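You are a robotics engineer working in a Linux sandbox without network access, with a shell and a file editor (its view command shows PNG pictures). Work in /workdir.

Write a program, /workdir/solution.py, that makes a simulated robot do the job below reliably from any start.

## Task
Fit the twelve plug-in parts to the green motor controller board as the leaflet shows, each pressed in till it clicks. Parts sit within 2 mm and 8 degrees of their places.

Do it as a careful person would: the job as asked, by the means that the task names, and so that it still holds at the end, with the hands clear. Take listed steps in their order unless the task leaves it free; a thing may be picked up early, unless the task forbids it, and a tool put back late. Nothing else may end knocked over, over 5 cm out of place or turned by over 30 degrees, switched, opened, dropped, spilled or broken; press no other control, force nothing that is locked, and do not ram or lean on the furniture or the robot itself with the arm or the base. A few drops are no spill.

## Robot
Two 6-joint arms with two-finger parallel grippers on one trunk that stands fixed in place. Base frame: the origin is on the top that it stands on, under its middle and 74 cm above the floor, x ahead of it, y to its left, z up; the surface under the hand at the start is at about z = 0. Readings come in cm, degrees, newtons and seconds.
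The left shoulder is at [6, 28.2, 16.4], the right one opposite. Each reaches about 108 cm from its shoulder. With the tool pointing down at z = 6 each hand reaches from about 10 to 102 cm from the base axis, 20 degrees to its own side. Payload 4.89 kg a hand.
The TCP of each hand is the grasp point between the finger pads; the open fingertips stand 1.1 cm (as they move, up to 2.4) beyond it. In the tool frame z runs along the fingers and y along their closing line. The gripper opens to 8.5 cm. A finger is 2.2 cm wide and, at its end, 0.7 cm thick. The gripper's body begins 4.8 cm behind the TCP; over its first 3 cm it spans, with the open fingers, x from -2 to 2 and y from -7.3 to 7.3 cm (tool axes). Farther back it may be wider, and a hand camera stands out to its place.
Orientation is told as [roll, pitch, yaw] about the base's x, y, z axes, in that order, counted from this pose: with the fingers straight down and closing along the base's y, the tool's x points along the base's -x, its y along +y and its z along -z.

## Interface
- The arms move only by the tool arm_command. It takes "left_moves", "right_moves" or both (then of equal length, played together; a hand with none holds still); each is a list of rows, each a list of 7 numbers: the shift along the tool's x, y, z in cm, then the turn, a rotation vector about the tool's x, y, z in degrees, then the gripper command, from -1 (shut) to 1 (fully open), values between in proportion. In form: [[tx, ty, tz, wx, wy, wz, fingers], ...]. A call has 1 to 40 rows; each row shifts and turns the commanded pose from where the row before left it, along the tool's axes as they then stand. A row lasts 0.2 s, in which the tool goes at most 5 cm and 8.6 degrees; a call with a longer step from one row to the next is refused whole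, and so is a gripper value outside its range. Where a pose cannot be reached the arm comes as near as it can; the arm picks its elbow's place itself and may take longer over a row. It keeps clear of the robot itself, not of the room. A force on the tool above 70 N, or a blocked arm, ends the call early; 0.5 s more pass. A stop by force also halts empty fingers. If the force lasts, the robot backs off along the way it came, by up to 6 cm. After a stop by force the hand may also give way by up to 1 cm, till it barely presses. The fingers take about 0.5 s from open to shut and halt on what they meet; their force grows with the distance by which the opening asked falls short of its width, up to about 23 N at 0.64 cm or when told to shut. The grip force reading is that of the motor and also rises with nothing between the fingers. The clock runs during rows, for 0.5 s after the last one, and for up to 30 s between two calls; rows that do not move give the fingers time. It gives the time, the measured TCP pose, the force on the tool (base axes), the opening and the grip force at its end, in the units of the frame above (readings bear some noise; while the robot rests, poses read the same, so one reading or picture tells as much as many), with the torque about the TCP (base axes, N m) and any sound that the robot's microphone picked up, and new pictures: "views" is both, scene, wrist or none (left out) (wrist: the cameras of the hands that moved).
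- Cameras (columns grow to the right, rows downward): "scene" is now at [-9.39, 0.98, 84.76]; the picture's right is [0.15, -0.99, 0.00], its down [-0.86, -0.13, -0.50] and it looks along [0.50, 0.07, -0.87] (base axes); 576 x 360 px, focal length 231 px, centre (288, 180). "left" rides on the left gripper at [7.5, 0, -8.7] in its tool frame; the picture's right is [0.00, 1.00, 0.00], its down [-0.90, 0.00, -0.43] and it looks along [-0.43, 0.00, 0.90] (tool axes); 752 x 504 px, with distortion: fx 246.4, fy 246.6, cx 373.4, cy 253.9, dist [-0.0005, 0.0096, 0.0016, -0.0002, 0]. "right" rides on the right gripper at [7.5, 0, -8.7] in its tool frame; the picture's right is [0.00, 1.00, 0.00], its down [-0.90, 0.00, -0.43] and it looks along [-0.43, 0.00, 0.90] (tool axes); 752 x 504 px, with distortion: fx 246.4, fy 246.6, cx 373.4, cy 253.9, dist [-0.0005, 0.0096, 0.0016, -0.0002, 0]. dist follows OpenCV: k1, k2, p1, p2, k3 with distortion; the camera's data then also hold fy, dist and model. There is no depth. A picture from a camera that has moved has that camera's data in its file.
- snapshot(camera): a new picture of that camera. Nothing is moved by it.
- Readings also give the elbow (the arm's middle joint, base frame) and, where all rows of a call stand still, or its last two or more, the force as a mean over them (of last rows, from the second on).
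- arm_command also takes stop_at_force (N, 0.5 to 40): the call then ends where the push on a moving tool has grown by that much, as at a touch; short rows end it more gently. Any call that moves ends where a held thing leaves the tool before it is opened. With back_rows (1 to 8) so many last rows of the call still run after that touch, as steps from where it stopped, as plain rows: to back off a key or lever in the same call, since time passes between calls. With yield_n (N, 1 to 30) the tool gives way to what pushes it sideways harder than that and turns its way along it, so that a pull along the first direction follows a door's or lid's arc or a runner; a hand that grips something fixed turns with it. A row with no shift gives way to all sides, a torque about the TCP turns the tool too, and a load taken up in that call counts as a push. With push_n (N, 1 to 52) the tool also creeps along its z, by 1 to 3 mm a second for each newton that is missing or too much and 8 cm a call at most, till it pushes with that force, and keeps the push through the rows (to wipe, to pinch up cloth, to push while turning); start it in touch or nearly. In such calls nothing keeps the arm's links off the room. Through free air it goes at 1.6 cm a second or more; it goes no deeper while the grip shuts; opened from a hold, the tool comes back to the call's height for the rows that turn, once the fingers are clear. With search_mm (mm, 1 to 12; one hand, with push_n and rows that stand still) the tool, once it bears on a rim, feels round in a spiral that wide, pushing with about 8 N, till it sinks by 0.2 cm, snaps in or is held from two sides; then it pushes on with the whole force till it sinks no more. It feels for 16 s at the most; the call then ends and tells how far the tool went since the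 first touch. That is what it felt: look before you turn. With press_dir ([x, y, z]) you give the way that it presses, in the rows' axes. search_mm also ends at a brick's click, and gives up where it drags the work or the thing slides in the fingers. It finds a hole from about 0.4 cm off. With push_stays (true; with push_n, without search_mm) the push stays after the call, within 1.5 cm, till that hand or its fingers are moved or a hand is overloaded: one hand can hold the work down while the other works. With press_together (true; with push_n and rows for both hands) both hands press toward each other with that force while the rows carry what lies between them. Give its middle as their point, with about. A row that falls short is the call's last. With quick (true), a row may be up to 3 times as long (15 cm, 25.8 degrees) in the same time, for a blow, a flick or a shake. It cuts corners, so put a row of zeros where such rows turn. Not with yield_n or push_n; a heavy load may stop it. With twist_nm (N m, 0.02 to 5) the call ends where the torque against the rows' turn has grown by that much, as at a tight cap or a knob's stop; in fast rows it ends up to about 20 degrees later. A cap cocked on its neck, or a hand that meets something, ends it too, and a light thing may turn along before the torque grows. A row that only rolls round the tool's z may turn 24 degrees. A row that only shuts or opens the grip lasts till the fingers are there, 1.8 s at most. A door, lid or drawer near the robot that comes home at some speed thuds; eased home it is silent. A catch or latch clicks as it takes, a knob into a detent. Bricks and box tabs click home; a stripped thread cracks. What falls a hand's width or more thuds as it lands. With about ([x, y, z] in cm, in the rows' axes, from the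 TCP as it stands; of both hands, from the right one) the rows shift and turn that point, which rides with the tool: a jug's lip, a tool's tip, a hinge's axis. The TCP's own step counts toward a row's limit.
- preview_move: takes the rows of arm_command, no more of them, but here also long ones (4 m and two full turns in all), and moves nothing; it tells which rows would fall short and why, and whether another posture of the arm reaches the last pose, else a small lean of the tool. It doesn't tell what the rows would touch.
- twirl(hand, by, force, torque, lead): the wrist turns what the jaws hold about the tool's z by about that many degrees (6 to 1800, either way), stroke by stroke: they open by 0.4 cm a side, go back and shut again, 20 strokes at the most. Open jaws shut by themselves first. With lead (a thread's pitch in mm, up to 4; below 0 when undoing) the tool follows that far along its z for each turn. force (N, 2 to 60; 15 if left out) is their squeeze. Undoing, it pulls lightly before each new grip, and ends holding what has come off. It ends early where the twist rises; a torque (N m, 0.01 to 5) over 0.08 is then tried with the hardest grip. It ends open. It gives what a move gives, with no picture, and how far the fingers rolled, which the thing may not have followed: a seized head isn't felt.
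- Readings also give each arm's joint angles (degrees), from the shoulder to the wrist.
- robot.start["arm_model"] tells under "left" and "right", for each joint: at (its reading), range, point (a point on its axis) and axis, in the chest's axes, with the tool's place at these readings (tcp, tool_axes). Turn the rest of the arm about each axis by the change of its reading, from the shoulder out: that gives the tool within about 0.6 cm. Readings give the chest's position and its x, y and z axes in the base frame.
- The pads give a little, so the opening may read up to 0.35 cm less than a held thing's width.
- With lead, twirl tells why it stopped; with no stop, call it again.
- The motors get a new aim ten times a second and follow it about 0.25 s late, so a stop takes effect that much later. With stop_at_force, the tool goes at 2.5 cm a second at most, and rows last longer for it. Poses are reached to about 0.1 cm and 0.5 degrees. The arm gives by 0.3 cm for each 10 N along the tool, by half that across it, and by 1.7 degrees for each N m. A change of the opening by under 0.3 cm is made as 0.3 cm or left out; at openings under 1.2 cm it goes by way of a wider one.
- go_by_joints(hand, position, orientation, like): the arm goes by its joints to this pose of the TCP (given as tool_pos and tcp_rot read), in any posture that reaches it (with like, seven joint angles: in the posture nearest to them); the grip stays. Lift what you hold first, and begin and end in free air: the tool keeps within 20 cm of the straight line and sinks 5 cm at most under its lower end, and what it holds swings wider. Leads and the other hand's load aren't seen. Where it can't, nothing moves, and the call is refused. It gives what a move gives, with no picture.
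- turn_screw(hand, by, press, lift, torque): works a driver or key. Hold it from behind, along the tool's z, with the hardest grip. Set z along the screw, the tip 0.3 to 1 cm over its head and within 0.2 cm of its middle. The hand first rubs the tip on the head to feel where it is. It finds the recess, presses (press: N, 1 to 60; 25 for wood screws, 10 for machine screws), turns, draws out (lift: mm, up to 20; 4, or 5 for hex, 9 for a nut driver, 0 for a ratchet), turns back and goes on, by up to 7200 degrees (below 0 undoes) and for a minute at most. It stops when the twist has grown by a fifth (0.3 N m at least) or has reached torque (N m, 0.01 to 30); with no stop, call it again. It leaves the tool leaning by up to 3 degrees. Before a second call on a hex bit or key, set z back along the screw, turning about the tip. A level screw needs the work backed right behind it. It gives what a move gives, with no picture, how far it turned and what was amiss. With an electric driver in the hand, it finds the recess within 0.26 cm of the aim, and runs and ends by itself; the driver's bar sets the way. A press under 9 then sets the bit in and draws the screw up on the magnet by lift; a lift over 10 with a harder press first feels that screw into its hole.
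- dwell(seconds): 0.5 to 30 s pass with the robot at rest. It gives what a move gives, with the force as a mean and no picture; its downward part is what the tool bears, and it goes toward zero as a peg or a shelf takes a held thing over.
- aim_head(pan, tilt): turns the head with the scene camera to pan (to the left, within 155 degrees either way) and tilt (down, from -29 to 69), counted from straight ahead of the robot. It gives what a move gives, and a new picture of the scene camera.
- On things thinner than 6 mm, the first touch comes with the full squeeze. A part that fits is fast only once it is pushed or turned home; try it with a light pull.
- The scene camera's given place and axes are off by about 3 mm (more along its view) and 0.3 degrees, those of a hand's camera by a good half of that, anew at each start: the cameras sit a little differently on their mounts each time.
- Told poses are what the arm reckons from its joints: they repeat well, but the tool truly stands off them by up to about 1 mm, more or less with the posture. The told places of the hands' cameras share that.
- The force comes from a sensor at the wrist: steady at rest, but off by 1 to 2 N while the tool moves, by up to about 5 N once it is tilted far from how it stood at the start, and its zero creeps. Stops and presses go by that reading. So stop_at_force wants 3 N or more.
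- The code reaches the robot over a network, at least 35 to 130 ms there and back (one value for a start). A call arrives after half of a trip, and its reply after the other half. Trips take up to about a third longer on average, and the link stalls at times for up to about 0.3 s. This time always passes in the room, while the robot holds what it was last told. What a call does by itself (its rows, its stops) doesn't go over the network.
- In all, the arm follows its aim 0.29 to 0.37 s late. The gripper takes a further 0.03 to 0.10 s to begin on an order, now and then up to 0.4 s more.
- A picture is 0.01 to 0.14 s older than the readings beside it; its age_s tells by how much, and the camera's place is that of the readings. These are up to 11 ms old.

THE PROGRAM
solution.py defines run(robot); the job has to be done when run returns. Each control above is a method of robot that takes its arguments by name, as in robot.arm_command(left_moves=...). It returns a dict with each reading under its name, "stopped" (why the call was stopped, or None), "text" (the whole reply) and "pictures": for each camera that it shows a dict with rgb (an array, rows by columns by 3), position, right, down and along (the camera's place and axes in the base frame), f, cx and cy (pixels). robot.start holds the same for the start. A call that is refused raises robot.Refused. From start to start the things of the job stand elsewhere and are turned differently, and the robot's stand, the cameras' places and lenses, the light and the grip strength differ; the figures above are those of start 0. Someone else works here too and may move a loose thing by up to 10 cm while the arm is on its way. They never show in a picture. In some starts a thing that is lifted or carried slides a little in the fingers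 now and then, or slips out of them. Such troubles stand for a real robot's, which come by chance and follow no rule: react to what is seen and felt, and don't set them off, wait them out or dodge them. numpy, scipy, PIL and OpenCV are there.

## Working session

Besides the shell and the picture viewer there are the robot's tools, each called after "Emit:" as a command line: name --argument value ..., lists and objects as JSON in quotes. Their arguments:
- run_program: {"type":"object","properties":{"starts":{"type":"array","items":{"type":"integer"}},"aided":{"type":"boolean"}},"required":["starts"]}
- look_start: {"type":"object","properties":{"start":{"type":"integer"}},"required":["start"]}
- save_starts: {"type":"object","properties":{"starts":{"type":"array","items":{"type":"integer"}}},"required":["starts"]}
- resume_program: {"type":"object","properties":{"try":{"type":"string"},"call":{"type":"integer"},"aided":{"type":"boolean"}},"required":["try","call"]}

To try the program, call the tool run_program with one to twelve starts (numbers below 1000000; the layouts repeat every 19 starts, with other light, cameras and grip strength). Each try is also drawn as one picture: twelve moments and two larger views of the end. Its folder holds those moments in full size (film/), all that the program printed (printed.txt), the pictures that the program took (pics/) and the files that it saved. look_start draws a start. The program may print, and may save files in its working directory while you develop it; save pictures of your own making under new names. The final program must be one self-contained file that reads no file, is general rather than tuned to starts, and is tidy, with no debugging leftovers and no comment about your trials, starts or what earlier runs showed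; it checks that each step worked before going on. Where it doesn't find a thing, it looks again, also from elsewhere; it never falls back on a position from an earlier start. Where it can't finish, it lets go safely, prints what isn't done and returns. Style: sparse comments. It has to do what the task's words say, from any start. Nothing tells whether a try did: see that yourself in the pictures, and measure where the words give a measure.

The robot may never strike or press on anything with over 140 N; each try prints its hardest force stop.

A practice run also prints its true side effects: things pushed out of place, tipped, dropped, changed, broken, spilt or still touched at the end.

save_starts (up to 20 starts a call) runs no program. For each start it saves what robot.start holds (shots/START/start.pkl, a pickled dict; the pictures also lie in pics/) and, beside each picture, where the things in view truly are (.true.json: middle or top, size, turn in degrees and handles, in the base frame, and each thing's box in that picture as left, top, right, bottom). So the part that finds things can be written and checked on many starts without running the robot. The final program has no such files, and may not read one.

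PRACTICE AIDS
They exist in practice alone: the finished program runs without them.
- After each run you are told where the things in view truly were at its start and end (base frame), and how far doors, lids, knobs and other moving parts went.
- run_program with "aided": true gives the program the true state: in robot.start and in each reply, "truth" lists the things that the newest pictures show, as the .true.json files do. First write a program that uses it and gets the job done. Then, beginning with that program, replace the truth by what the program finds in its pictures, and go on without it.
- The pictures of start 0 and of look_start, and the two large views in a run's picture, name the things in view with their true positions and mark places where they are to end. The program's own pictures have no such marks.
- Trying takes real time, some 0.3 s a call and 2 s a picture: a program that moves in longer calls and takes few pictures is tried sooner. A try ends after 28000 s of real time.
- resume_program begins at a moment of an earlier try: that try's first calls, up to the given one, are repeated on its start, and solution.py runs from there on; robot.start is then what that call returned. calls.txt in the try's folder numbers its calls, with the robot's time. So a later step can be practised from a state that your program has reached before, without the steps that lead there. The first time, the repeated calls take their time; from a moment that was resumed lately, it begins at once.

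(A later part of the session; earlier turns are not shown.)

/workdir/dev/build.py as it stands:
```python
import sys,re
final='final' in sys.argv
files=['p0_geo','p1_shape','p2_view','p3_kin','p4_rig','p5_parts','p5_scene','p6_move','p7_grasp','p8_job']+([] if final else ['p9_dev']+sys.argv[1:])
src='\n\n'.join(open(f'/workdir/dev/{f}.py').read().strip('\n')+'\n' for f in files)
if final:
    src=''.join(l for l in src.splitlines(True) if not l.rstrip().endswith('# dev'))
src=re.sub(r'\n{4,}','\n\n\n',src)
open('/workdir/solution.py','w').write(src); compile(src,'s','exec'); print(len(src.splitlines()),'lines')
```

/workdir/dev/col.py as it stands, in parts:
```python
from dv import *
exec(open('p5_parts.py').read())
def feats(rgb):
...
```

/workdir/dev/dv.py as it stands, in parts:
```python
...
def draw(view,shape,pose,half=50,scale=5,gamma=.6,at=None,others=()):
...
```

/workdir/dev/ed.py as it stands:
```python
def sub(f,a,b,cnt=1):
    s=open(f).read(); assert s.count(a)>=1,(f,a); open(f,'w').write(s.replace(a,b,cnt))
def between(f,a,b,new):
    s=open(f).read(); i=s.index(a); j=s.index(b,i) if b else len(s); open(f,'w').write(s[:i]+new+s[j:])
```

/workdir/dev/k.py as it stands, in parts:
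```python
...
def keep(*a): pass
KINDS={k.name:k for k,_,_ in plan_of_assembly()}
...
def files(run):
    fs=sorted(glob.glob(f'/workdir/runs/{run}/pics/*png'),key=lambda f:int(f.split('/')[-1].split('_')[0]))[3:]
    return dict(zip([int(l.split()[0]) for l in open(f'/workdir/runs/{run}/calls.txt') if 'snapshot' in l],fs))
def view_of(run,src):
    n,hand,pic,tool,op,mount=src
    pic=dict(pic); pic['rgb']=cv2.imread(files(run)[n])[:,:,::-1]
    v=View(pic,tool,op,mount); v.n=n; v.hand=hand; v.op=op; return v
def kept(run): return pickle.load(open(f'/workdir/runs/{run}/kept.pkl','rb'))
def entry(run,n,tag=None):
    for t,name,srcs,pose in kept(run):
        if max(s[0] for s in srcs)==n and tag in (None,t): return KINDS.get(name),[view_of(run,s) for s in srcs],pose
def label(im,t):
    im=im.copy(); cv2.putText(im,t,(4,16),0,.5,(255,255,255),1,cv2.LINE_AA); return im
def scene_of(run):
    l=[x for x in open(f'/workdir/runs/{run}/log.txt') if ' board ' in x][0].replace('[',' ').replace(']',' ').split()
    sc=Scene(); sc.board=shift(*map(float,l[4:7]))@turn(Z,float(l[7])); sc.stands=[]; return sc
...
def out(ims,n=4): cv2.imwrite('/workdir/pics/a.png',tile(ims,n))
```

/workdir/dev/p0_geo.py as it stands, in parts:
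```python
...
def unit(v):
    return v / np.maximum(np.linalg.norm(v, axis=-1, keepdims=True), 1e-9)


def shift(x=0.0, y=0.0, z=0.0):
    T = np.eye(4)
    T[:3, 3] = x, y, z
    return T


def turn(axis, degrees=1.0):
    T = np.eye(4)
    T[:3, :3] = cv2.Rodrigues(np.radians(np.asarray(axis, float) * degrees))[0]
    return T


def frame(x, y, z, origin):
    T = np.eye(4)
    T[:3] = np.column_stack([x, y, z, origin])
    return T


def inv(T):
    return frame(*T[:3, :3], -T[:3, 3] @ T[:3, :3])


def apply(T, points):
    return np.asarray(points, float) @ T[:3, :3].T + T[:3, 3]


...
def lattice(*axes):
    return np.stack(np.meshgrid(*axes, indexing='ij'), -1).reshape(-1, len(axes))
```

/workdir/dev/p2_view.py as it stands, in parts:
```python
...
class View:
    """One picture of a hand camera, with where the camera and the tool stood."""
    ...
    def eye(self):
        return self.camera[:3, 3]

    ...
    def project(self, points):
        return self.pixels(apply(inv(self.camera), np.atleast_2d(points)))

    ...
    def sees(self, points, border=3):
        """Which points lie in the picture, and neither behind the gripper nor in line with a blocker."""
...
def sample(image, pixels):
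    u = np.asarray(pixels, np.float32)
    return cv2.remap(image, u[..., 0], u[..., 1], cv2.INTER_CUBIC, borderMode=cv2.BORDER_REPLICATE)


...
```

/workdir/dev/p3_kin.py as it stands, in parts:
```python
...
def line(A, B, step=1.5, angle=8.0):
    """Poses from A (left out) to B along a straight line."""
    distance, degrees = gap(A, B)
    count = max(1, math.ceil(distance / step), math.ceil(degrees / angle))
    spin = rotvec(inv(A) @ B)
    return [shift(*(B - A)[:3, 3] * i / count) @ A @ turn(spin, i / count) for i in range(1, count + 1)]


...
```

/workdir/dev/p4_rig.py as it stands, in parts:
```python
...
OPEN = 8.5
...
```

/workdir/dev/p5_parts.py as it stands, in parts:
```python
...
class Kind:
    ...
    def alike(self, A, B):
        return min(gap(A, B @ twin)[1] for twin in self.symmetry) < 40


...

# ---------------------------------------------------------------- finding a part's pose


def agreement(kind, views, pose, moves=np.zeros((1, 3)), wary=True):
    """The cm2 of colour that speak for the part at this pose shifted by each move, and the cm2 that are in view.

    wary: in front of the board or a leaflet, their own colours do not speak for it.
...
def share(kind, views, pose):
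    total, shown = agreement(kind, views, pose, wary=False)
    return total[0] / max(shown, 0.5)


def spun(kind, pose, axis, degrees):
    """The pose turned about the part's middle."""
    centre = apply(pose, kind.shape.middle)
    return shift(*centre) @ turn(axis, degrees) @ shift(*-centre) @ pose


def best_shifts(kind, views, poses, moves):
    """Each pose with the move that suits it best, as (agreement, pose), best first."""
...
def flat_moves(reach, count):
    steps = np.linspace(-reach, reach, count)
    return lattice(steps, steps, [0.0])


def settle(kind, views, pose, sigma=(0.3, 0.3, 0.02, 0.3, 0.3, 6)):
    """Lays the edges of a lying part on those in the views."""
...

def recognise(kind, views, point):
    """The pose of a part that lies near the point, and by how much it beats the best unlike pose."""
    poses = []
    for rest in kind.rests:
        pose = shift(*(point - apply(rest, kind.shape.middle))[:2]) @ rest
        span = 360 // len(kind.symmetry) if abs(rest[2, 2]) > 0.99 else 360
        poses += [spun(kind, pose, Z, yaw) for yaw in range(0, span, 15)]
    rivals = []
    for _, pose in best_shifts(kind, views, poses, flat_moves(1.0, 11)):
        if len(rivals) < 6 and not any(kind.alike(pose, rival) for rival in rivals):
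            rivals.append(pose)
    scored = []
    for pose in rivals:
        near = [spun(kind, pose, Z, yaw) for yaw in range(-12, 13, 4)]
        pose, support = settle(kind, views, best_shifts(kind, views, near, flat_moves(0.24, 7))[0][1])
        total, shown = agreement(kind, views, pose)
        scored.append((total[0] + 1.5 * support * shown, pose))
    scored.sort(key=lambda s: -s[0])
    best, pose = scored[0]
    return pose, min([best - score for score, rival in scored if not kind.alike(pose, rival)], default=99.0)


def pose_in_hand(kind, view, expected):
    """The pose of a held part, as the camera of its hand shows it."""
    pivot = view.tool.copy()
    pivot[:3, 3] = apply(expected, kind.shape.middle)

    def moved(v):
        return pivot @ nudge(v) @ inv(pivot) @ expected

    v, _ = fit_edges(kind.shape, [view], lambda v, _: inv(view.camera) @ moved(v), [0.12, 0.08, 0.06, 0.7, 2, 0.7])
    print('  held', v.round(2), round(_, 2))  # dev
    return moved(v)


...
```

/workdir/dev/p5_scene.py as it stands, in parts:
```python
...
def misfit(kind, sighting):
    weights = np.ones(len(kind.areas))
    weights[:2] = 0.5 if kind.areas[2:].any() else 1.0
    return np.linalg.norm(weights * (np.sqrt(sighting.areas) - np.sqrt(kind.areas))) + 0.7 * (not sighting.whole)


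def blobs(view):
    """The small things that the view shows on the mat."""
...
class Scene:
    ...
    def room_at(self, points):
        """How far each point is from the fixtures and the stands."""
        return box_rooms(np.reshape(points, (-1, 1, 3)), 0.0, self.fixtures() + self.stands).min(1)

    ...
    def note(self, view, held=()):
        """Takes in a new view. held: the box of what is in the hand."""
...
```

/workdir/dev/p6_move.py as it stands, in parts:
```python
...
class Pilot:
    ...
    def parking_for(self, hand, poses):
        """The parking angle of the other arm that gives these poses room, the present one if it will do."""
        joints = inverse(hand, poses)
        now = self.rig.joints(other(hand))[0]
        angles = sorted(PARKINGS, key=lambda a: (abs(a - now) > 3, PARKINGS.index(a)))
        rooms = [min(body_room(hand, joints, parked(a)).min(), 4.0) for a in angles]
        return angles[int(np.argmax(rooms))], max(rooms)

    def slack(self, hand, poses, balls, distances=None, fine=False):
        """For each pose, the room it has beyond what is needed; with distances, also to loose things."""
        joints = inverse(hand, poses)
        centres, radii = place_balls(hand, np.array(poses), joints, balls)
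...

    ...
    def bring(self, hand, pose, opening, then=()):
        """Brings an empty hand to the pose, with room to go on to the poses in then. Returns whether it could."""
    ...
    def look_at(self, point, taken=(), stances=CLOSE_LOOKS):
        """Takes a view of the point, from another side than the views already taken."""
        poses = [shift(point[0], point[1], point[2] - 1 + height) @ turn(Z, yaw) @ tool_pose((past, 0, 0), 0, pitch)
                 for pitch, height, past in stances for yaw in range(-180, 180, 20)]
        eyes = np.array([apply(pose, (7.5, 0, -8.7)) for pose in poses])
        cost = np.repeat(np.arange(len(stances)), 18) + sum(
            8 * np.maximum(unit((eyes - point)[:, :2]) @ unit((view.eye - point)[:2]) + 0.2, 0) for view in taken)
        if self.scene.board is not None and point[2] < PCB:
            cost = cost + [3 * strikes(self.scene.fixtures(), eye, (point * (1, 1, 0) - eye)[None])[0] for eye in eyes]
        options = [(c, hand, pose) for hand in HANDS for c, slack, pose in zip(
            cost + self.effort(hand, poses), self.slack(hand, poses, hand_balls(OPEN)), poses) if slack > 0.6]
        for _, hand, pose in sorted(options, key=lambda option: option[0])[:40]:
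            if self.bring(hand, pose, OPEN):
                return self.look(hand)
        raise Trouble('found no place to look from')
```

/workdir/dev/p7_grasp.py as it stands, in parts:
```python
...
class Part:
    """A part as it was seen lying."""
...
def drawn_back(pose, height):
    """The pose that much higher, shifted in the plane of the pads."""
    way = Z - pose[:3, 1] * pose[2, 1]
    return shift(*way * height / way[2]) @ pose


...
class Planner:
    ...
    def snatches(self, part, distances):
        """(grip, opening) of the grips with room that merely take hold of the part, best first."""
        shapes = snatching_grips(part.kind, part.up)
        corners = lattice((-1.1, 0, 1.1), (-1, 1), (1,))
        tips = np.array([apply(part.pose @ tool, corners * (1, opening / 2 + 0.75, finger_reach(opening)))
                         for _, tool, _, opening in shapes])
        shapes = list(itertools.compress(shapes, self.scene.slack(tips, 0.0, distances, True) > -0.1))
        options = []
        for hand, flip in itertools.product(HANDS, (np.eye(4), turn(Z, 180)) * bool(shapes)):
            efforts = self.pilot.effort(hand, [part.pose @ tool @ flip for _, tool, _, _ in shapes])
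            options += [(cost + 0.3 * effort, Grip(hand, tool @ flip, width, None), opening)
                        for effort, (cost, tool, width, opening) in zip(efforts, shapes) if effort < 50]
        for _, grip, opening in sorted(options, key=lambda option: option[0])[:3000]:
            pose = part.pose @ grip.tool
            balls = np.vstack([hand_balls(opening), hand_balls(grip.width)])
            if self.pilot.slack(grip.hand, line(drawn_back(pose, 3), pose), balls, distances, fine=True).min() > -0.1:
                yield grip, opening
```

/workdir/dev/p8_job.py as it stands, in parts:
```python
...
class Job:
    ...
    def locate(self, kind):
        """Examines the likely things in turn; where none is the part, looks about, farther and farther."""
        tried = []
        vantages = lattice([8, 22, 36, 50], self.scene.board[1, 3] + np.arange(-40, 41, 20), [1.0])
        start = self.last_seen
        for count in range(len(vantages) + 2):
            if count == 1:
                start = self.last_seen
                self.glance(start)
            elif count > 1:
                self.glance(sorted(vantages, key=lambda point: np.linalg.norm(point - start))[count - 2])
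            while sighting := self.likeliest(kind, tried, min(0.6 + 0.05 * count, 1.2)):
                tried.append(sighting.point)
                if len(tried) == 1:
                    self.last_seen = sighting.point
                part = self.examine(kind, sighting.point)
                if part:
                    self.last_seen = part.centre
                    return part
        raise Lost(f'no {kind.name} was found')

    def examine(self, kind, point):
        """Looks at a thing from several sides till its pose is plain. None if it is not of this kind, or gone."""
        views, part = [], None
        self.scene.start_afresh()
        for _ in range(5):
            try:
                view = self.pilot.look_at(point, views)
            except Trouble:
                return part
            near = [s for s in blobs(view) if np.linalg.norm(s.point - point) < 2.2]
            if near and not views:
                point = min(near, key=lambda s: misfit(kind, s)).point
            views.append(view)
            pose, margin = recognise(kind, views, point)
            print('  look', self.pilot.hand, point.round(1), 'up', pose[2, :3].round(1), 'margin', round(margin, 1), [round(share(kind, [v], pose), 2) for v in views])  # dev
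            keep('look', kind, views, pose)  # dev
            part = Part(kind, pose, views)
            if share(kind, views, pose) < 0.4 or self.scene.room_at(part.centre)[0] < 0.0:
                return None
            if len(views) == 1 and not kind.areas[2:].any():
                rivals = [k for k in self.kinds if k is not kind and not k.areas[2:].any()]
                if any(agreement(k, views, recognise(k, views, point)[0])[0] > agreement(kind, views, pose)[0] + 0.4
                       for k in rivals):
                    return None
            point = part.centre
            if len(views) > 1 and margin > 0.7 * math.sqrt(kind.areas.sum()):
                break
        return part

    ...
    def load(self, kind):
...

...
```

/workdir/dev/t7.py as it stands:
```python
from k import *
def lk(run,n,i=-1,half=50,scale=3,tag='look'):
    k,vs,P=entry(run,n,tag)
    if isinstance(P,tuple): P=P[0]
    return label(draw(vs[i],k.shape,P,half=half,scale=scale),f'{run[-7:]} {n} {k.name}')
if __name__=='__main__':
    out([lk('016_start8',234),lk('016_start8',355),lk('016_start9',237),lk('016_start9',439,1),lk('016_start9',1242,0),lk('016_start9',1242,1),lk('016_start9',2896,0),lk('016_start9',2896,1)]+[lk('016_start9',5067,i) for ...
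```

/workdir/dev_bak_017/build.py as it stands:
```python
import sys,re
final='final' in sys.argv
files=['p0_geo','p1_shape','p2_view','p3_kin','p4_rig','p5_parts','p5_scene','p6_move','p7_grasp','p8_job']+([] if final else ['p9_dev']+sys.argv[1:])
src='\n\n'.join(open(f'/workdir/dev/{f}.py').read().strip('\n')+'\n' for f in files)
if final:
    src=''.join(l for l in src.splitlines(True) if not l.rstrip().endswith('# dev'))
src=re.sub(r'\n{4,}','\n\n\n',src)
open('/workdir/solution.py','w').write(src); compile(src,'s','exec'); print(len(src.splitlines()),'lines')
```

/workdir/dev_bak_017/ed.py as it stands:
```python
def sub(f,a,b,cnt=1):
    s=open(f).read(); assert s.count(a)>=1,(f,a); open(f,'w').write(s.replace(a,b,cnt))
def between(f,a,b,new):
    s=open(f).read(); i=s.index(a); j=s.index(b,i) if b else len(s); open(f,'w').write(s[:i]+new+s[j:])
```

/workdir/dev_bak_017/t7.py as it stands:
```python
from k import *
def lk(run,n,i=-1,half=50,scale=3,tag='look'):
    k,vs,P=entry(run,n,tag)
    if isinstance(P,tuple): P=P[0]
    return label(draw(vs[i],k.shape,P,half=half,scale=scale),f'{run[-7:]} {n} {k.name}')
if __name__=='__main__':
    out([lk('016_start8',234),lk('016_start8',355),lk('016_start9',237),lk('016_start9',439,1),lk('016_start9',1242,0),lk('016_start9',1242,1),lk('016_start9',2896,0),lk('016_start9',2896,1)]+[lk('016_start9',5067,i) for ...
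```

```bash
cd /workdir/dev; cat > e1.py <<'E'
from ed import *
sub('p5_parts.py',"best_shifts(kind, views, poses, flat_moves(1.0, 11))","best_shifts(kind, views, poses, flat_moves(max(1.0, kind.shape.size[2] / 2), 13))")
sub('p6_move.py',"""        for _, hand, pose in sorted(options, key=lambda option: option[0])[:40]:
            if self.bring(hand, pose, OPEN):
""","""        for _, hand, pose in sorted(options, key=lambda option: option[0]):
            if self.bring(hand, pose, OPEN):
""")
sub('p7_grasp.py',"""            if self.pilot.slack(grip.hand, line(drawn_back(pose, 3), pose), balls, distances, fine=True).min() > -0.1:
""","""            if (self.pilot.slack(grip.hand, line(drawn_back(pose, 3), pose), balls, distances, fine=True).min() > -0.1
                    and self.pilot.parking_for(grip.hand, [pose])[1] > 0.8):
""")
E
python e1.py; cat > t8.py <<'E'
from t7 import *
ims=[]
for run,n,pt in (('017_start13',2290,(16.8,44.9,1)),('019_start21',988,(46.5,-14.6,1)),('019_start21',1113,(46.3,-17.2,1)),('019_start21',1060,(7.4,-6.2,1))):
  k,vs,P=entry(run,n,'look')
  sc=scene_of(run); sc.note(vs[0])
  print([(s.point.round(1),s.areas[:2].round(1)) for s in blobs(vs[0]) if np.linalg.norm(s.point-pt)<5])
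  for name in ('relay','knob','grey terminal block'):
    kk=KINDS[name]; p,m=recognise(kk,vs,np.array(pt)); print(' ',name,np.round(np.hstack(agreement(kk,vs,p)),1),round(share(kk,vs,p),2),apply(p,kk.shape.middle).round(1),p[2,:3].round(1),round(m,1))
    if name=='relay':
        ims.append(label(draw(vs[0],kk.shape,p,half=50,scale=3),f'{run[-7:]} {n}'))
        v=copy.copy(vs[0]); pal=np.array([[90,140,90],[40,70,40],[255,255,255],[150,150,150],[0,0,0]]+[[255,0,0]]*8,np.float32); v.rgb=pal[v.classes]
        ims.append(draw(v,kk.shape,p,half=50,scale=3))
out(ims,4)
E
python t8.py
```

```text
[(array([16.8, 44.9,  1. ]), array([0.1, 6. ]))]
  relay [2.4 7.9] 0.34 [18.4 44.9  1.7] [-0.  0. -1.] 1.6
  knob [4.7 4.9] 0.98 [16.9 44.9  1.1] [-0.9  0.4 -0. ] 0.1
  grey terminal block [-0.5  4. ] -0.14 [15.5 44.8  0.8] [-1.  0. -0.] 0.2
[(array([ 46.5, -14.6,   1. ]), array([7.3, 0.2]))]
  relay [3.8 8.1] 0.46 [ 46.3 -15.9   1.7] [0. 0. 1.] 4.2
  knob [1.2 4.6] 0.26 [ 45.7 -14.8   0.9] [ 0. -0.  1.] 1.8
  grey terminal block [4.1 4.2] 0.99 [ 46.1 -14.6   0.7] [ 0.  1. -0.] 0.2
[(array([ 46.3, -17.2,   1. ]), array([0. , 0.7])), (array([ 46.8, -14.5,   1. ]), array([7.5, 0. ]))]
  relay [3.8 8.7] 0.43 [ 46.3 -15.9   1.7] [0. 0. 1.] 4.4
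  knob [0.2 4.7] 0.05 [ 47.3 -15.9   0.9] [-0. -0.  1.] 2.1
  grey terminal block [1.  3.5] 0.28 [ 47.4 -15.9   1. ] [-0.  0.  1.] 0.2
[]
  relay [4.8 8.9] 0.54 [ 8.1 -6.6  1.7] [ 0.  0. -1.] 0.3
  knob [4.5 4.6] 0.97 [ 7.5 -6.3  0.9] [ 0.  0. -1.] 0.0
  grey terminal block [-0.5  3.7] -0.13 [ 6.9 -5.9  0.7] [-0. -1. -0.] 0.1
```

View /workdir/pics/a.png

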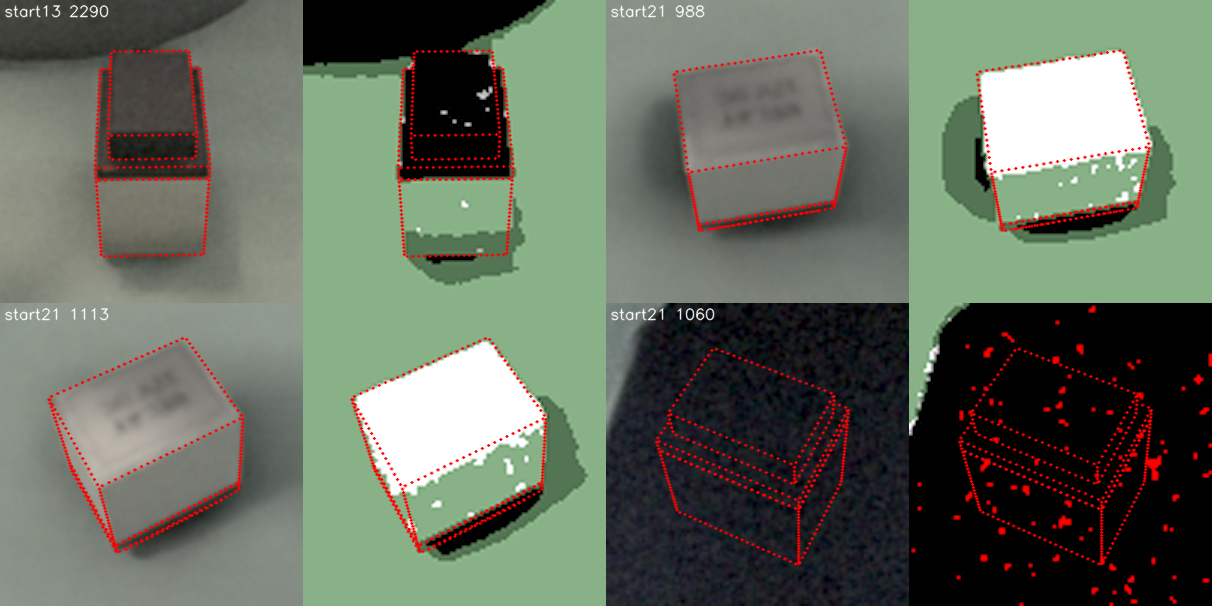

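```bash
cd /workdir/dev; cat > e1.py <<'E'
from ed import *
between('p5_parts.py',"def recognise(","def pose_in_hand(",'''def recognise(kind, views, point):
    """The best Match for a part of this kind that lies near the point."""
    poses = []
    for rest in kind.rests:
        pose = shift(*(point - apply(rest, kind.shape.middle))[:2]) @ rest
        span = 360 // len(kind.symmetry) if abs(rest[2, 2]) > 0.99 else 360
        poses += [spun(kind, pose, Z, yaw) for yaw in range(0, span, 15)]
    rivals = []
    for _, pose in best_shifts(kind, views, poses, flat_moves(max(1.0, kind.shape.size[2] / 2), 13)):
        if len(rivals) < 6 and not any(kind.alike(pose, rival) for rival in rivals):
            rivals.append(pose)
    scored = []
    for pose in rivals:
        near = [spun(kind, pose, Z, yaw) for yaw in range(-12, 13, 4)]
        pose, support = settle(kind, views, best_shifts(kind, views, near, flat_moves(0.24, 7))[0][1])
        total, shown = agreement(kind, views, pose)
        scored.append(Match(pose, total[0] + 1.5 * support * shown, support, 0.0))
    best = max(scored, key=lambda match: match.score)
    unlike = [match.score for match in scored if not kind.alike(best.pose, match.pose)]
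    return best._replace(margin=best.score - max(unlike, default=-99.0))


''')
sub('p5_parts.py',"""finding a part's pose

""","""finding a part's pose

# support: the share of the edges that are met. margin: by how much the score beats that of any unlike pose.
Match = namedtuple('Match', 'pose score support margin')

""")
E
python e1.py; cat > t8.py <<'E'
from k import *
import sys
R=[]
for run in sorted(r.split('/')[-1] for r in glob.glob('/workdir/runs/01[89]*'))[int(sys.argv[1])::2]:
  K=kept(run); sc=scene_of(run)
  for i,(t,name,srcs,pose) in enumerate(K):
    if t!='look' or len(srcs)>1: continue
    nxt=K[i+1] if i+1<len(K) else None
    j=i
    while K[j+1][0]=='look' and len(K[j+1][2])>len(K[j][2]): j+=1
    good=K[j+1][0]=='pick'
    k=KINDS[name]
    if good and k.areas[2:].any() and np.random.rand()>.3: continue
    v=view_of(run,srcs[0]); sc.note(v)
    c=apply(K[j][3] if good else pose,k.shape.middle)
    near=[s for s in blobs(v) if np.linalg.norm(s.point-c)<2.5]
    pt=min(near,key=lambda s:misfit(k,s)).point if near else c
    m=recognise(k,[v],pt)
    riv=[(kk.name[:4],round(recognise(kk,[v],pt).score,1)) for kk in KINDS.values() if kk is not k and not kk.areas[2:].any() and not k.areas[2:].any()]
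    print(good,name[:6],run[-2:],srcs[0][0],'sh',round(share(k,[v],m.pose),2),'sup',round(m.support,2),'sc',round(m.score,1),riv,'off',round(np.linalg.norm(apply(m.pose,k.shape.middle)-c),1),flush=True)
E
(python t8.py 0 > o0.txt & python t8.py 1 > o1.txt; wait); cat o0.txt o1.txt | sed 's/np.float64//g' > o.txt; wc -l o.txt; grep ^False o.txt; python - <<'E'
import re,collections
R=collections.defaultdict(list)
for l in open('/workdir/dev/o.txt'):
    if l.startswith('True'):
        g=lambda k: float(re.search(k+r' (-?[\d.]+)',l).group(1))
        riv=[float(x) for x in re.findall(r"', \(?(-?[\d.]+)",l)]
        R[l.split()[1]].append((g('sh'),g('sup'),g('sh')+g('sup'),g('sc')-max(riv,default=0),-g('off')))
import numpy as np
for k,v in R.items(): print(k,len(v),np.sort(np.array(v),0)[:2].round(2).tolist())
E
```

```text
167 o.txt
False grey t 14 107 sh 0.57 sup 0.15 sc 3.2 [('rela', (0.7)), ('knob', (7.3))] off 0.0
False orange 20 210 sh -0.99 sup 0.01 sc -3.7 [] off 1.9
False grey t 15 105 sh -0.25 sup 0.07 sc -1.2 [('rela', (-2.3)), ('knob', (-2.5))] off 1.8
False relay 17 1463 sh 0.38 sup 0.09 sc 5.2 [('grey', (5.1)), ('knob', (2.1))] off 0.2
False relay 17 1491 sh 0.02 sup 0.1 sc 1.2 [('grey', (3.4)), ('knob', (7.4))] off 0.1
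False relay 21 988 sh 0.46 sup 0.42 sc 8.9 [('grey', (4.6)), ('knob', (1.9))] off 0.1
False relay 21 1004 sh -0.02 sup 0.08 sc 0.8 [('grey', (3.4)), ('knob', (7.5))] off 0.0
False relay 21 1060 sh 0.64 sup 0.07 sc 5.7 [('grey', (-0.1)), ('knob', (4.9))] off 1.8
False grey t 23 104 sh 0.64 sup 0.18 sc 3.6 [('rela', (0.8)), ('knob', (7.3))] off 0.2
grey 32 [[0.57, 0.1, 0.7, 0.6, -1.0], [0.63, 0.13, 0.76, 1.5, -1.0]]
green 10 [[0.86, 0.34, 1.28, 9.8, -0.1], [0.87, 0.36, 1.3, 10.2, -0.0]]
motor 6 [[0.88, 0.33, 1.23, 7.4, -0.1], [0.9, 0.37, 1.29, 7.5, -0.1]]
relay 60 [[0.43, 0.34, 0.9, 5.1, -0.2], [0.62, 0.35, 1.1, 8.4, -0.1]]
displa 4 [[0.7, 0.46, 1.23, 32.9, -0.1], [0.71, 0.51, 1.27, 34.1, -0.0]]
knob 13 [[0.84, 0.49, 1.33, 3.5, -0.1], [0.84, 0.51, 1.37, 3.7, -0.1]]
proces 3 [[0.77, 0.58, 1.35, 19.0, -0.0], [0.79, 0.58, 1.37, 19.0, -0.0]]
orange 11 [[0.88, 0.4, 1.4, 8.4, -0.1], [0.93, 0.42, 1.41, 8.4, -0.1]]
yellow 12 [[0.8, 0.32, 1.18, 4.4, -0.1], [0.83, 0.35, 1.22, 4.7, -0.1]]
pink 7 [[0.76, 0.33, 1.09, 4.2, -0.1], [0.78, 0.41, 1.28, 4.6, -0.1]]
```

```bash
cd /workdir/dev; cat > e1.py <<'E'
from ed import *
between('p8_job.py',"            pose, margin = recognise(kind, views, point)","        return part\n\n    # ---- holding",'''            pose, score, support, margin = recognise(kind, views, point)
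            print('  look', self.pilot.hand, point.round(1), 'up', pose[2, :3].round(1), 'margin', round(margin, 1), [round(share(kind, [v], pose), 2) for v in views], round(support, 2))  # dev
            keep('look', kind, views, pose)  # dev
            part = Part(kind, pose, views)
            if (share(kind, views, pose) + support < 0.6 or self.scene.room_at(part.centre)[0] < 0.0
                    or len(views) < 3 and any(recognise(k, views, point).score > score + 1 for k in lookalikes)):
                return None
            point = part.centre
            if len(views) > 1 and margin > 0.7 * math.sqrt(kind.areas.sum()):
                break
''')
sub('p8_job.py',"""        views, part = [], None
""","""        views, part = [], None
        lookalikes = [k for k in self.kinds if k is not kind and not (k.areas + kind.areas)[2:].any()]
""")
E
python e1.py; python build.py; cd ..; rm -rf runs/014* runs/016* runs/018*
```

```text
2002 lines
```

Emit:
run_program --starts '[23,25,26,27,28,29,30,31]'

```text
start 23: the program ran to its end; ended at 1926 s after 1211 calls; force stops 0; side effects: none; picture: runs/020_start23/film.png
truly, at the start (base frame, cm): green terminal block middle [43.8, -2.6, 0.7], turned -64.0 degrees; orange terminal block middle [26.1, 28.7, 0.7], turned -67.0 degrees; grey terminal block middle [41.5, 26.8, 0.7], turned 115.0 degrees; yellow fuse middle [45.8, -27.5, 0.7], turned 20.0 degrees; white relay middle [20.0, 8.8, 1.1], turned 136.0 degrees; white relay middle [16.1, 1.8, 1.1], turned 98.0 degrees; purple motor driver middle [14.2, -30.5, 1.1], turned 175.0 degrees; purple motor driver middle [19.4, 17.4, 1.1], turned 92.0 degrees; blue processor module middle [18.6, -18.9, 0.8], turned -37.0 degrees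; red display module middle [9.6, 21.9, 0.9], turned 3.0 degrees; black knob middle [26.3, -13.8, 0.9], turned 133.0 degrees; leaflet middle [58.5, 6.9, 13.3], turned -94.0 degrees
truly, at the end (base frame, cm): green terminal block middle [38.4, 12.8, 3.5], turned -90.0 degrees; orange terminal block middle [38.4, 8.0, 3.5], turned -90.0 degrees; grey terminal block middle [38.4, 4.0, 3.5], turned -90.0 degrees; pink fuse middle [38.4, -0.2, 3.5], turned -90.0 degrees; yellow fuse middle [38.4, -4.0, 3.5], turned -90.0 degrees; white relay middle [33.6, 0.4, 4.1], turned 90.0 degrees; white relay middle [33.6, -4.0, 4.1], turned 90.0 degrees; purple motor driver middle [33.6, 10.0, 3.5], turned -90.0 degrees; purple motor driver middle [33.6, 14.0, 3.5], turned -90.0 degrees; blue processor module middle [33.4, 5.4, 3.2], turned -90.0 degrees; red display module middle [28.2, 10.6, 3.3], turned -90.0 degrees; black knob middle [28.0, 1.6, 3.9], turned 135.0 degrees; teal lithium cell middle [23.8, -60.8, 1.3], turned -90.0 degrees; teal lithium cell middle [23.8, -65.2, 1.3], turned -90.0 degrees; orange grip cover middle [42.8, -62.0, 1.0], turned -93.0 degrees; cream cell rest middle [23.8, -63.0, 0.5], turned -90.0 degrees
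1211 All twelve parts are fitted.

start 25: the program ran to its end; ended at 1711 s after 1076 calls; force stops 0; side effects: none; picture: runs/020_start25/film.png
truly, at the start (base frame, cm): green terminal block middle [24.3, -7.0, 0.7], turned -41.0 degrees; orange terminal block middle [43.3, 20.2, 0.7], turned -21.0 degrees; grey terminal block middle [28.7, 18.9, 0.7], turned 147.0 degrees; pink fuse middle [51.1, 12.1, 0.7], turned -55.0 degrees; yellow fuse middle [44.3, -24.3, 0.7], turned 172.0 degrees; white relay middle [43.8, 32.8, 1.1], turned 109.0 degrees; white relay middle [38.2, -25.9, 1.1], turned -49.0 degrees; purple motor driver middle [17.2, -19.5, 1.1], turned -15.0 degrees; purple motor driver middle [49.6, 19.7, 1.1], turned -58.0 degrees; blue processor module middle [49.3, -11.8, 0.8], turned -91.0 degrees; red display module middle [24.6, 11.0, 0.9], turned 78.0 degrees; black knob middle [30.0, -19.7, 0.9], turned 148.0 degrees; leaflet middle [64.5, -3.3, 13.3], turned -92.0 degrees
truly, at the end (base frame, cm): green terminal block middle [43.4, 7.8, 3.5], turned -89.0 degrees; orange terminal block middle [43.4, 3.0, 3.5], turned -90.0 degrees; grey terminal block middle [43.4, -1.0, 3.5], turned -90.0 degrees; pink fuse middle [43.4, -5.2, 3.5], turned 90.0 degrees; yellow fuse middle [43.4, -9.0, 3.5], turned 90.0 degrees; white relay middle [38.6, -4.6, 4.1], turned 91.0 degrees; white relay middle [38.6, -9.0, 4.1], turned -90.0 degrees; purple motor driver middle [38.6, 9.0, 3.5], turned -90.0 degrees; purple motor driver middle [38.6, 5.0, 3.5], turned -90.0 degrees; blue processor module middle [38.4, 0.4, 3.2], turned -90.0 degrees; red display module middle [33.2, 5.6, 3.3], turned -90.0 degrees; black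 knob middle [33.0, -3.4, 3.9], turned 136.0 degrees
1076 All twelve parts are fitted.

start 26: the program ran to its end; ended at 2065 s after 1312 calls; force stops 0; side effects: none; picture: runs/020_start26/film.png
truly, at the start (base frame, cm): green terminal block middle [48.2, -1.8, 0.7], turned -177.0 degrees; orange terminal block middle [22.4, 10.3, 0.7], turned 85.0 degrees; grey terminal block middle [26.4, 17.7, 0.7], turned -73.0 degrees; pink fuse middle [29.4, 27.5, 0.7], turned -41.0 degrees; yellow fuse middle [37.3, -36.9, 0.7], turned 158.0 degrees; white relay middle [18.8, 15.3, 1.1], turned -9.0 degrees; white relay middle [58.4, -23.1, 1.1], turned 104.0 degrees; purple motor driver middle [18.7, -26.2, 1.1], turned -7.0 degrees; purple motor driver middle [35.0, 32.5, 1.1], turned -145.0 degrees; blue processor module middle [47.5, -20.8, 0.8], turned 177.0 degrees; red display module middle [18.8, 36.3, 0.9], turned 85.0 degrees; black knob middle [37.9, -24.1, 0.9], turned 133.0 degrees; leaflet middle [64.0, 5.5, 13.3], turned -90.0 degrees; orange grip cover middle [47.8, -67.0, 1.0], turned -93.0 degrees
truly, at the end (base frame, cm): green terminal block middle [43.4, 7.8, 3.5], turned -90.0 degrees; orange terminal block middle [43.4, 3.0, 3.5], turned -90.0 degrees; grey terminal block middle [43.4, -1.0, 3.5], turned -90.0 degrees; pink fuse middle [43.4, -5.2, 3.5], turned -90.0 degrees; yellow fuse middle [43.4, -9.0, 3.5], turned 90.0 degrees; white relay middle [38.6, -4.6, 4.1], turned 90.0 degrees; white relay middle [38.6, -9.0, 4.1], turned 90.0 degrees; purple motor driver middle [38.6, 9.0, 3.5], turned -90.0 degrees; purple motor driver middle [38.6, 5.0, 3.5], turned -90.0 degrees; blue processor module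 middle [38.4, 0.4, 3.2], turned -91.0 degrees; red display module middle [33.2, 5.6, 3.3], turned -90.0 degrees; black knob middle [33.0, -3.4, 3.9], turned 125.0 degrees
292 !the left arm stopped: stopped in row 21 (left hand): the held thi | 1312 All twelve parts are fitted.

start 27: the program ran to its end; ended at 1961 s after 1163 calls; force stops 0; side effects: none; picture: runs/020_start27/film.png
truly, at the start (base frame, cm): green terminal block middle [22.5, -38.5, 0.7], turned 162.0 degrees; orange terminal block middle [9.4, 16.0, 0.7], turned -77.0 degrees; grey terminal block middle [40.8, -6.0, 0.7], turned 105.0 degrees; pink fuse middle [12.2, 5.5, 0.7], turned -2.0 degrees; yellow fuse middle [15.7, -20.3, 0.7], turned -106.0 degrees; white relay middle [3.3, 27.5, 1.1], turned -139.0 degrees; white relay middle [11.3, -4.2, 1.1], turned 43.0 degrees; purple motor driver middle [30.1, -25.7, 1.1], turned 87.0 degrees; purple motor driver middle [29.1, 27.3, 1.1], turned 76.0 degrees; blue processor module middle [28.6, -40.3, 0.8], turned -38.0 degrees; red display module middle [42.4, 25.7, 0.9], turned 22.0 degrees; black knob middle [16.5, 17.9, 0.9], turned -102.0 degrees; leaflet middle [55.0, -2.6, 13.3], turned -90.0 degrees; orange grip cover middle [37.8, -67.0, 1.0], turned -93.0 degrees; green main board middle [37.8, -78.0, 0.4], turned -86.0 degrees
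truly, at the end (base frame, cm): green terminal block middle [33.4, 7.8, 3.5], turned -89.0 degrees; orange terminal block middle [33.4, 3.0, 3.5], turned -90.0 degrees; grey terminal block middle [33.4, -1.0, 3.5], turned -90.0 degrees; pink fuse middle [33.4, -5.2, 3.5], turned -90.0 degrees; yellow fuse middle [33.4, -9.0, 3.5], turned 89.0 degrees; white relay middle [28.6, -9.0, 4.1], turned 90.0 degrees; white relay middle [28.6, -4.6, 4.1], turned 90.0 degrees; purple motor driver middle [28.6, 5.0, 3.5], turned -90.0 degrees; purple motor driver middle [28.6, 9.0, 3.5], turned -90.0 degrees; blue processor module middle [28.4, 0.4, 3.2], turned -90.0 degrees; red display module middle [23.2, 5.6, 3.3], turned -90.0 degrees; black knob middle [23.0, -3.4, 3.9], turned -113.0 degrees; orange grip cover middle [37.8, -67.0, 1.0], turned -93.0 degrees; teal lithium cell middle [18.8, -65.8, 1.3], turned -90.0 degrees; teal lithium cell middle [18.8, -70.2, 1.3], turned -90.0 degrees; cream cell rest middle [18.8, -68.0, 0.5], turned -90.0 degrees
1163 All twelve parts are fitted.

start 28: the program ran to its end; ended at 1814 s after 1084 calls; force stops 0; side effects: none; picture: runs/020_start28/film.png
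truly, at the start (base frame, cm): green terminal block middle [44.5, 9.4, 0.7], turned 25.0 degrees; orange terminal block middle [21.2, 11.1, 0.7], turned -51.0 degrees; grey terminal block middle [42.7, -5.3, 0.7], turned -161.0 degrees; pink fuse middle [31.9, 25.1, 0.7], turned 150.0 degrees; yellow fuse middle [44.4, -29.5, 0.7], turned -72.0 degrees; white relay middle [37.5, 29.6, 1.1], turned 167.0 degrees; white relay middle [41.9, -19.5, 1.1], turned 17.0 degrees; purple motor driver middle [15.7, -13.3, 1.1], turned 133.0 degrees; purple motor driver middle [40.7, 34.7, 1.1], turned -168.0 degrees; blue processor module middle [30.5, -28.4, 0.8], turned 37.0 degrees; red display module middle [17.9, -4.3, 0.9], turned 76.0 degrees; black knob middle [31.1, -13.6, 0.9], turned 21.0 degrees; leaflet middle [58.1, 14.3, 13.3], turned -91.0 degrees; orange grip cover middle [42.8, -62.0, 1.0], turned -93.0 degrees
truly, at the end (base frame, cm): green terminal block middle [38.4, 12.8, 3.5], turned -90.0 degrees; orange terminal block middle [38.4, 8.0, 3.5], turned -90.0 degrees; grey terminal block middle [38.4, 4.0, 3.5], turned -89.0 degrees; pink fuse middle [38.4, -0.2, 3.5], turned 90.0 degrees; yellow fuse middle [38.4, -4.0, 3.5], turned -90.0 degrees; white relay middle [33.6, -4.0, 4.1], turned 90.0 degrees; white relay middle [33.6, 0.4, 4.1], turned -90.0 degrees; purple motor driver middle [33.6, 10.0, 3.5], turned -90.0 degrees; purple motor driver middle [33.6, 14.0, 3.5], turned -90.0 degrees; blue processor module middle [33.4, 5.4, 3.2], turned -90.0 degrees; red display module middle [28.2, 10.6, 3.3], turned -90.0 degrees; black knob middle [28.0, 1.6, 3.9], turned 17.0 degrees; teal lithium cell middle [23.8, -60.8, 1.3], turned -90.0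 degrees; teal lithium cell middle [23.8, -65.2, 1.3], turned -90.0 degrees; orange grip cover middle [42.8, -62.0, 1.0], turned -93.0 degrees; cream cell rest middle [23.8, -63.0, 0.5], turned -90.0 degrees
1084 All twelve parts are fitted.

start 29: the program ran to its end; ended at 1878 s after 1196 calls; force stops 0; side effects: none; picture: runs/020_start29/film.png
truly, at the start (base frame, cm): green terminal block middle [39.2, -28.5, 0.7], turned -130.0 degrees; orange terminal block middle [31.9, 22.1, 0.7], turned -143.0 degrees; grey terminal block middle [13.4, 24.8, 0.7], turned 136.0 degrees; pink fuse middle [22.2, 23.1, 0.7], turned -56.0 degrees; yellow fuse middle [16.0, -16.9, 0.7], turned -32.0 degrees; white relay middle [33.4, -14.0, 1.1], turned 44.0 degrees; white relay middle [2.0, -10.8, 1.1], turned 7.0 degrees; purple motor driver middle [33.0, -0.4, 1.1], turned -117.0 degrees; purple motor driver middle [42.6, 35.2, 1.1], turned -28.0 degrees; blue processor module middle [10.0, -18.7, 0.8], turned -114.0 degrees; red display module middle [19.9, 30.4, 0.9], turned 85.0 degrees; black knob middle [30.1, -23.9, 0.9], turned 20.0 degrees; leaflet middle [49.5, 2.6, 13.3], turned -91.0 degrees; orange grip cover middle [32.8, -62.0, 1.0], turned -93.0 degrees
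truly, at the end (base frame, cm): green terminal block middle [28.4, 12.8, 3.5], turned -90.0 degrees; orange terminal block middle [28.4, 8.0, 3.5], turned -90.0 degrees; grey terminal block middle [28.4, 4.0, 3.5], turned -90.0 degrees; pink fuse middle [28.4, -0.2, 3.5], turned -90.0 degrees; yellow fuse middle [28.4, -4.0, 3.5], turned -90.0 degrees; white relay middle [23.6, -4.0, 4.1], turned -90.0 degrees; white relay middle [23.6, 0.4, 4.1], turned 90.0 degrees; purple motor driver middle [23.6, 10.0, 3.5], turned -90.0 degrees; purple motor driver middle [23.6, 14.0, 3.5], turned -90.0 degrees; blue processor module middle [23.4, 5.4, 3.2], turned -90.0 degrees; red display module middle [18.2, 10.6, 3.3], turned -90.0 degrees; black knob middle [18.0, 1.6, 3.9], turned 13.0 degrees; orange grip cover middle [32.8, -62.0, 1.0], turned -93.0 degrees; green main board middle [32.8, -73.0, 0.4], turned -86.0 degrees; teal lithium cell middle [13.8, -60.8, 1.3], turned -90.0 degrees; white key board middle [21.8, -74.5, 1.3], turned -93.0 degrees
1196 All twelve parts are fitted.

start 30: the program ran to its end; ended at 1907 s after 1206 calls; force stops 0; side effects: none; picture: runs/020_start30/film.png
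truly, at the start (base frame, cm): green terminal block middle [12.4, -7.3, 0.7], turned -141.0 degrees; orange terminal block middle [45.8, 17.5, 0.7], turned -103.0 degrees; grey terminal block middle [37.5, 23.1, 0.7], turned 77.0 degrees; pink fuse middle [14.4, 1.4, 0.7], turned 32.0 degrees; yellow fuse middle [43.7, -8.2, 0.7], turned 174.0 degrees; white relay middle [27.4, -26.3, 1.1], turned 97.0 degrees; purple motor driver middle [27.5, -17.8, 1.1], turned 109.0 degrees; purple motor driver middle [21.5, 31.3, 1.1], turned 41.0 degrees; blue processor module middle [41.3, -21.7, 0.8], turned 65.0 degrees; red display module middle [38.8, 37.1, 0.9], turned -165.0 degrees; black knob middle [28.2, -33.5, 0.9], turned -154.0 degrees; leaflet middle [58.9, 0.0, 13.3], turned -90.0 degrees; orange grip cover middle [42.8, -67.0, 1.0], turned -93.0 degrees; teal lithium cell middle [23.8, -65.8, 1.3], turned -90.0 degrees; green main board middle [42.8, -78.0, 0.4], turned -86.0 degrees; cream cell rest middle [23.8, -68.0, 0.5], turned -90.0 degrees
truly, at the end (base frame, cm): green terminal block middle [38.4, 7.8, 3.5], turned -90.0 degrees; orange terminal block middle [38.4, 3.0, 3.5], turned -90.0 degrees; grey terminal block middle [38.4, -1.0, 3.5], turned -90.0 degrees; pink fuse middle [38.4, -5.2, 3.5], turned -89.0 degrees; yellow fuse middle [38.4, -9.0, 3.5], turned 90.0 degrees; white relay middle [33.6, -4.6, 4.1], turned 90.0 degrees; white relay middle [33.6, -9.0, 4.1], turned -90.0 degrees; purple motor driver middle [33.6, 5.0, 3.5], turned -90.0 degrees; purple motor driver middle [33.6, 9.0, 3.5], turned -90.0 degrees; blue processor module middle [33.4, 0.4, 3.2], turned -90.0 degrees; red display module middle [28.2, 5.6, 3.3],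 turned -90.0 degrees; black knob middle [28.0, -3.4, 3.9], turned -164.0 degrees; teal lithium cell middle [23.8, -65.8, 1.3], turned -90.0 degrees; orange grip cover middle [42.8, -67.0, 1.0], turned -93.0 degrees; teal lithium cell middle [23.8, -70.2, 1.3], turned -90.0 degrees; cream cell rest middle [23.8, -68.0, 0.5], turned -90.0 degrees
truly, parts that move: brown mailer right inner wall turns from 90 (shut) to 0 (open) degrees: -0 at the start, -0 to -0 on the way, -0 at the end; brown mailer right wall top turns from 90 (shut) to 0 (open) degrees: -0 at the start, -0 to -0 on the way, -0 at the end; brown mailer right outer wall turns from 90 (shut) to 0 (open) degrees: -0 at the start, -0 to -0 on the way, -0 at the end
1206 All twelve parts are fitted.

start 31: the program ran to its end; ended at 1773 s after 1103 calls; force stops 0; side effects: none; picture: runs/020_start31/film.png
truly, at the start (base frame, cm): green terminal block middle [27.9, -33.8, 0.7], turned -7.0 degrees; orange terminal block middle [22.7, 20.5, 0.7], turned 52.0 degrees; grey terminal block middle [27.1, 15.4, 0.7], turned 30.0 degrees; pink fuse middle [35.3, 13.6, 0.7], turned -139.0 degrees; yellow fuse middle [10.4, -22.3, 0.7], turned -78.0 degrees; white relay middle [6.9, 26.3, 1.1], turned 161.0 degrees; white relay middle [12.6, -13.0, 1.1], turned 124.0 degrees; purple motor driver middle [24.4, -29.3, 1.1], turned -97.0 degrees; purple motor driver middle [12.9, 17.9, 1.1], turned 136.0 degrees; blue processor module middle [13.3, -6.2, 0.8], turned -47.0 degrees; red display module middle [42.4, 33.9, 0.9], turned -17.0 degrees; black knob middle [17.2, 0.8, 0.9], turned -46.0 degrees; leaflet middle [52.8, -7.4, 13.3], turned -92.0 degrees; orange grip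 cover middle [42.8, -72.0, 1.0], turned -93.0 degrees; green main board middle [42.8, -83.0, 0.4], turned -86.0 degrees
truly, at the end (base frame, cm): green terminal block middle [38.4, 2.8, 3.5], turned -90.0 degrees; orange terminal block middle [38.4, -2.0, 3.5], turned -90.0 degrees; grey terminal block middle [38.4, -6.0, 3.5], turned -90.0 degrees; pink fuse middle [38.4, -10.2, 3.5], turned 90.0 degrees; yellow fuse middle [38.4, -14.0, 3.5], turned 90.0 degrees; white relay middle [33.6, -14.0, 4.1], turned -90.0 degrees; white relay middle [33.6, -9.6, 4.1], turned 90.0 degrees; purple motor driver middle [33.6, 4.0, 3.5], turned -90.0 degrees; purple motor driver middle [33.6, 0.0, 3.5], turned -90.0 degrees; blue processor module middle [33.4, -4.6, 3.2], turned -91.0 degrees; red display module middle [28.2, 0.6, 3.3], turned -91.0 degrees; black knob middle [28.0, -8.4, 3.9], turned -50.0 degrees; leaflet middle [52.8, -7.4, 13.3], turned -92.0 degrees
truly, parts that move: brown mailer right lid wing turns from 90 (shut) to 0 (open) degrees: 0 at the start, 0 to 0 on the way, 0 at the end; brown mailer right inner wall turns from 90 (shut) to 0 (open) degrees: -0 at the start, -0 to -0 on the way, -0 at the end
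1103 All twelve parts are fitted.
```

```bash
cd /workdir/dev; cat > t8.py <<'E'
from t7 import *
import json
run='020_start25'
fs=files(run)
best=None
ims=[]
def vw(f):
    d=json.load(open(f[:-4]+'.json')); d['rgb']=cv2.imread(f)[:,:,::-1]
    cam=frame(d['right'],d['down'],d['along'],d['position'])
    c=frame((0,1,0),unit(np.array((-.9,0,-.43))),unit(np.array((-.43,0,.9))),(7.5,0,-8.7))
    return View(d,cam@inv(c),8.5,np.eye(4))
F=shift(64.5,-3.3,0)@turn(Z,-2)@shift(-9.6,0,0)@turn(Y,27)
W,H=1260,890
g=lattice(np.linspace(29.7,0,H),np.linspace(21,-21,W)); P=apply(F,np.column_stack([0*g[:,0],g[:,1],g[:,0]]))
acc=np.zeros((H*W,3),np.float32); bestd=np.full(H*W,1e9)
sc=[]
for n,f in fs.items():
    v=vw(f); s=v.sees(P[::5003]); sc.append((s.mean()/np.linalg.norm(v.eye-P.mean(0))**1.0*(s.mean()>.8),n))
for _,n in sorted(sc)[-1:]:
    v=vw(fs[n]); im=sample(v.rgb,v.project(P).reshape(H,W,2)); print(n,v.eye)
cv2.imwrite('/workdir/pics/b.png',np.clip(im[:,:,::-1]*1.3,0,255))
K=[e for e in kept(run) if e[1]=='knob']
ims=[]
for e in K:
    if e[0] in('look','pick','seated'):
        v=view_of(run,e[2][-1]); u=v.project(apply(e[3],KINDS['knob'].shape.middle))[0].astype(int)
        ims.append(cv2.resize(np.clip(v.rgb[max(u[1]-35,0):u[1]+35,u[0]-35:u[0]+35,::-1]*1.5,0,255).astype(np.uint8),(280,280),interpolation=cv2.INTER_CUBIC))
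out(ims,4)
E
python t8.py
```

```text
1073 [47.1   7.47 19.3 ][ WARN:0@10.123] global loadsave.cpp:1063 imwrite_ Unsupported depth image for selected encoder is fallbacked to CV_8U.
```

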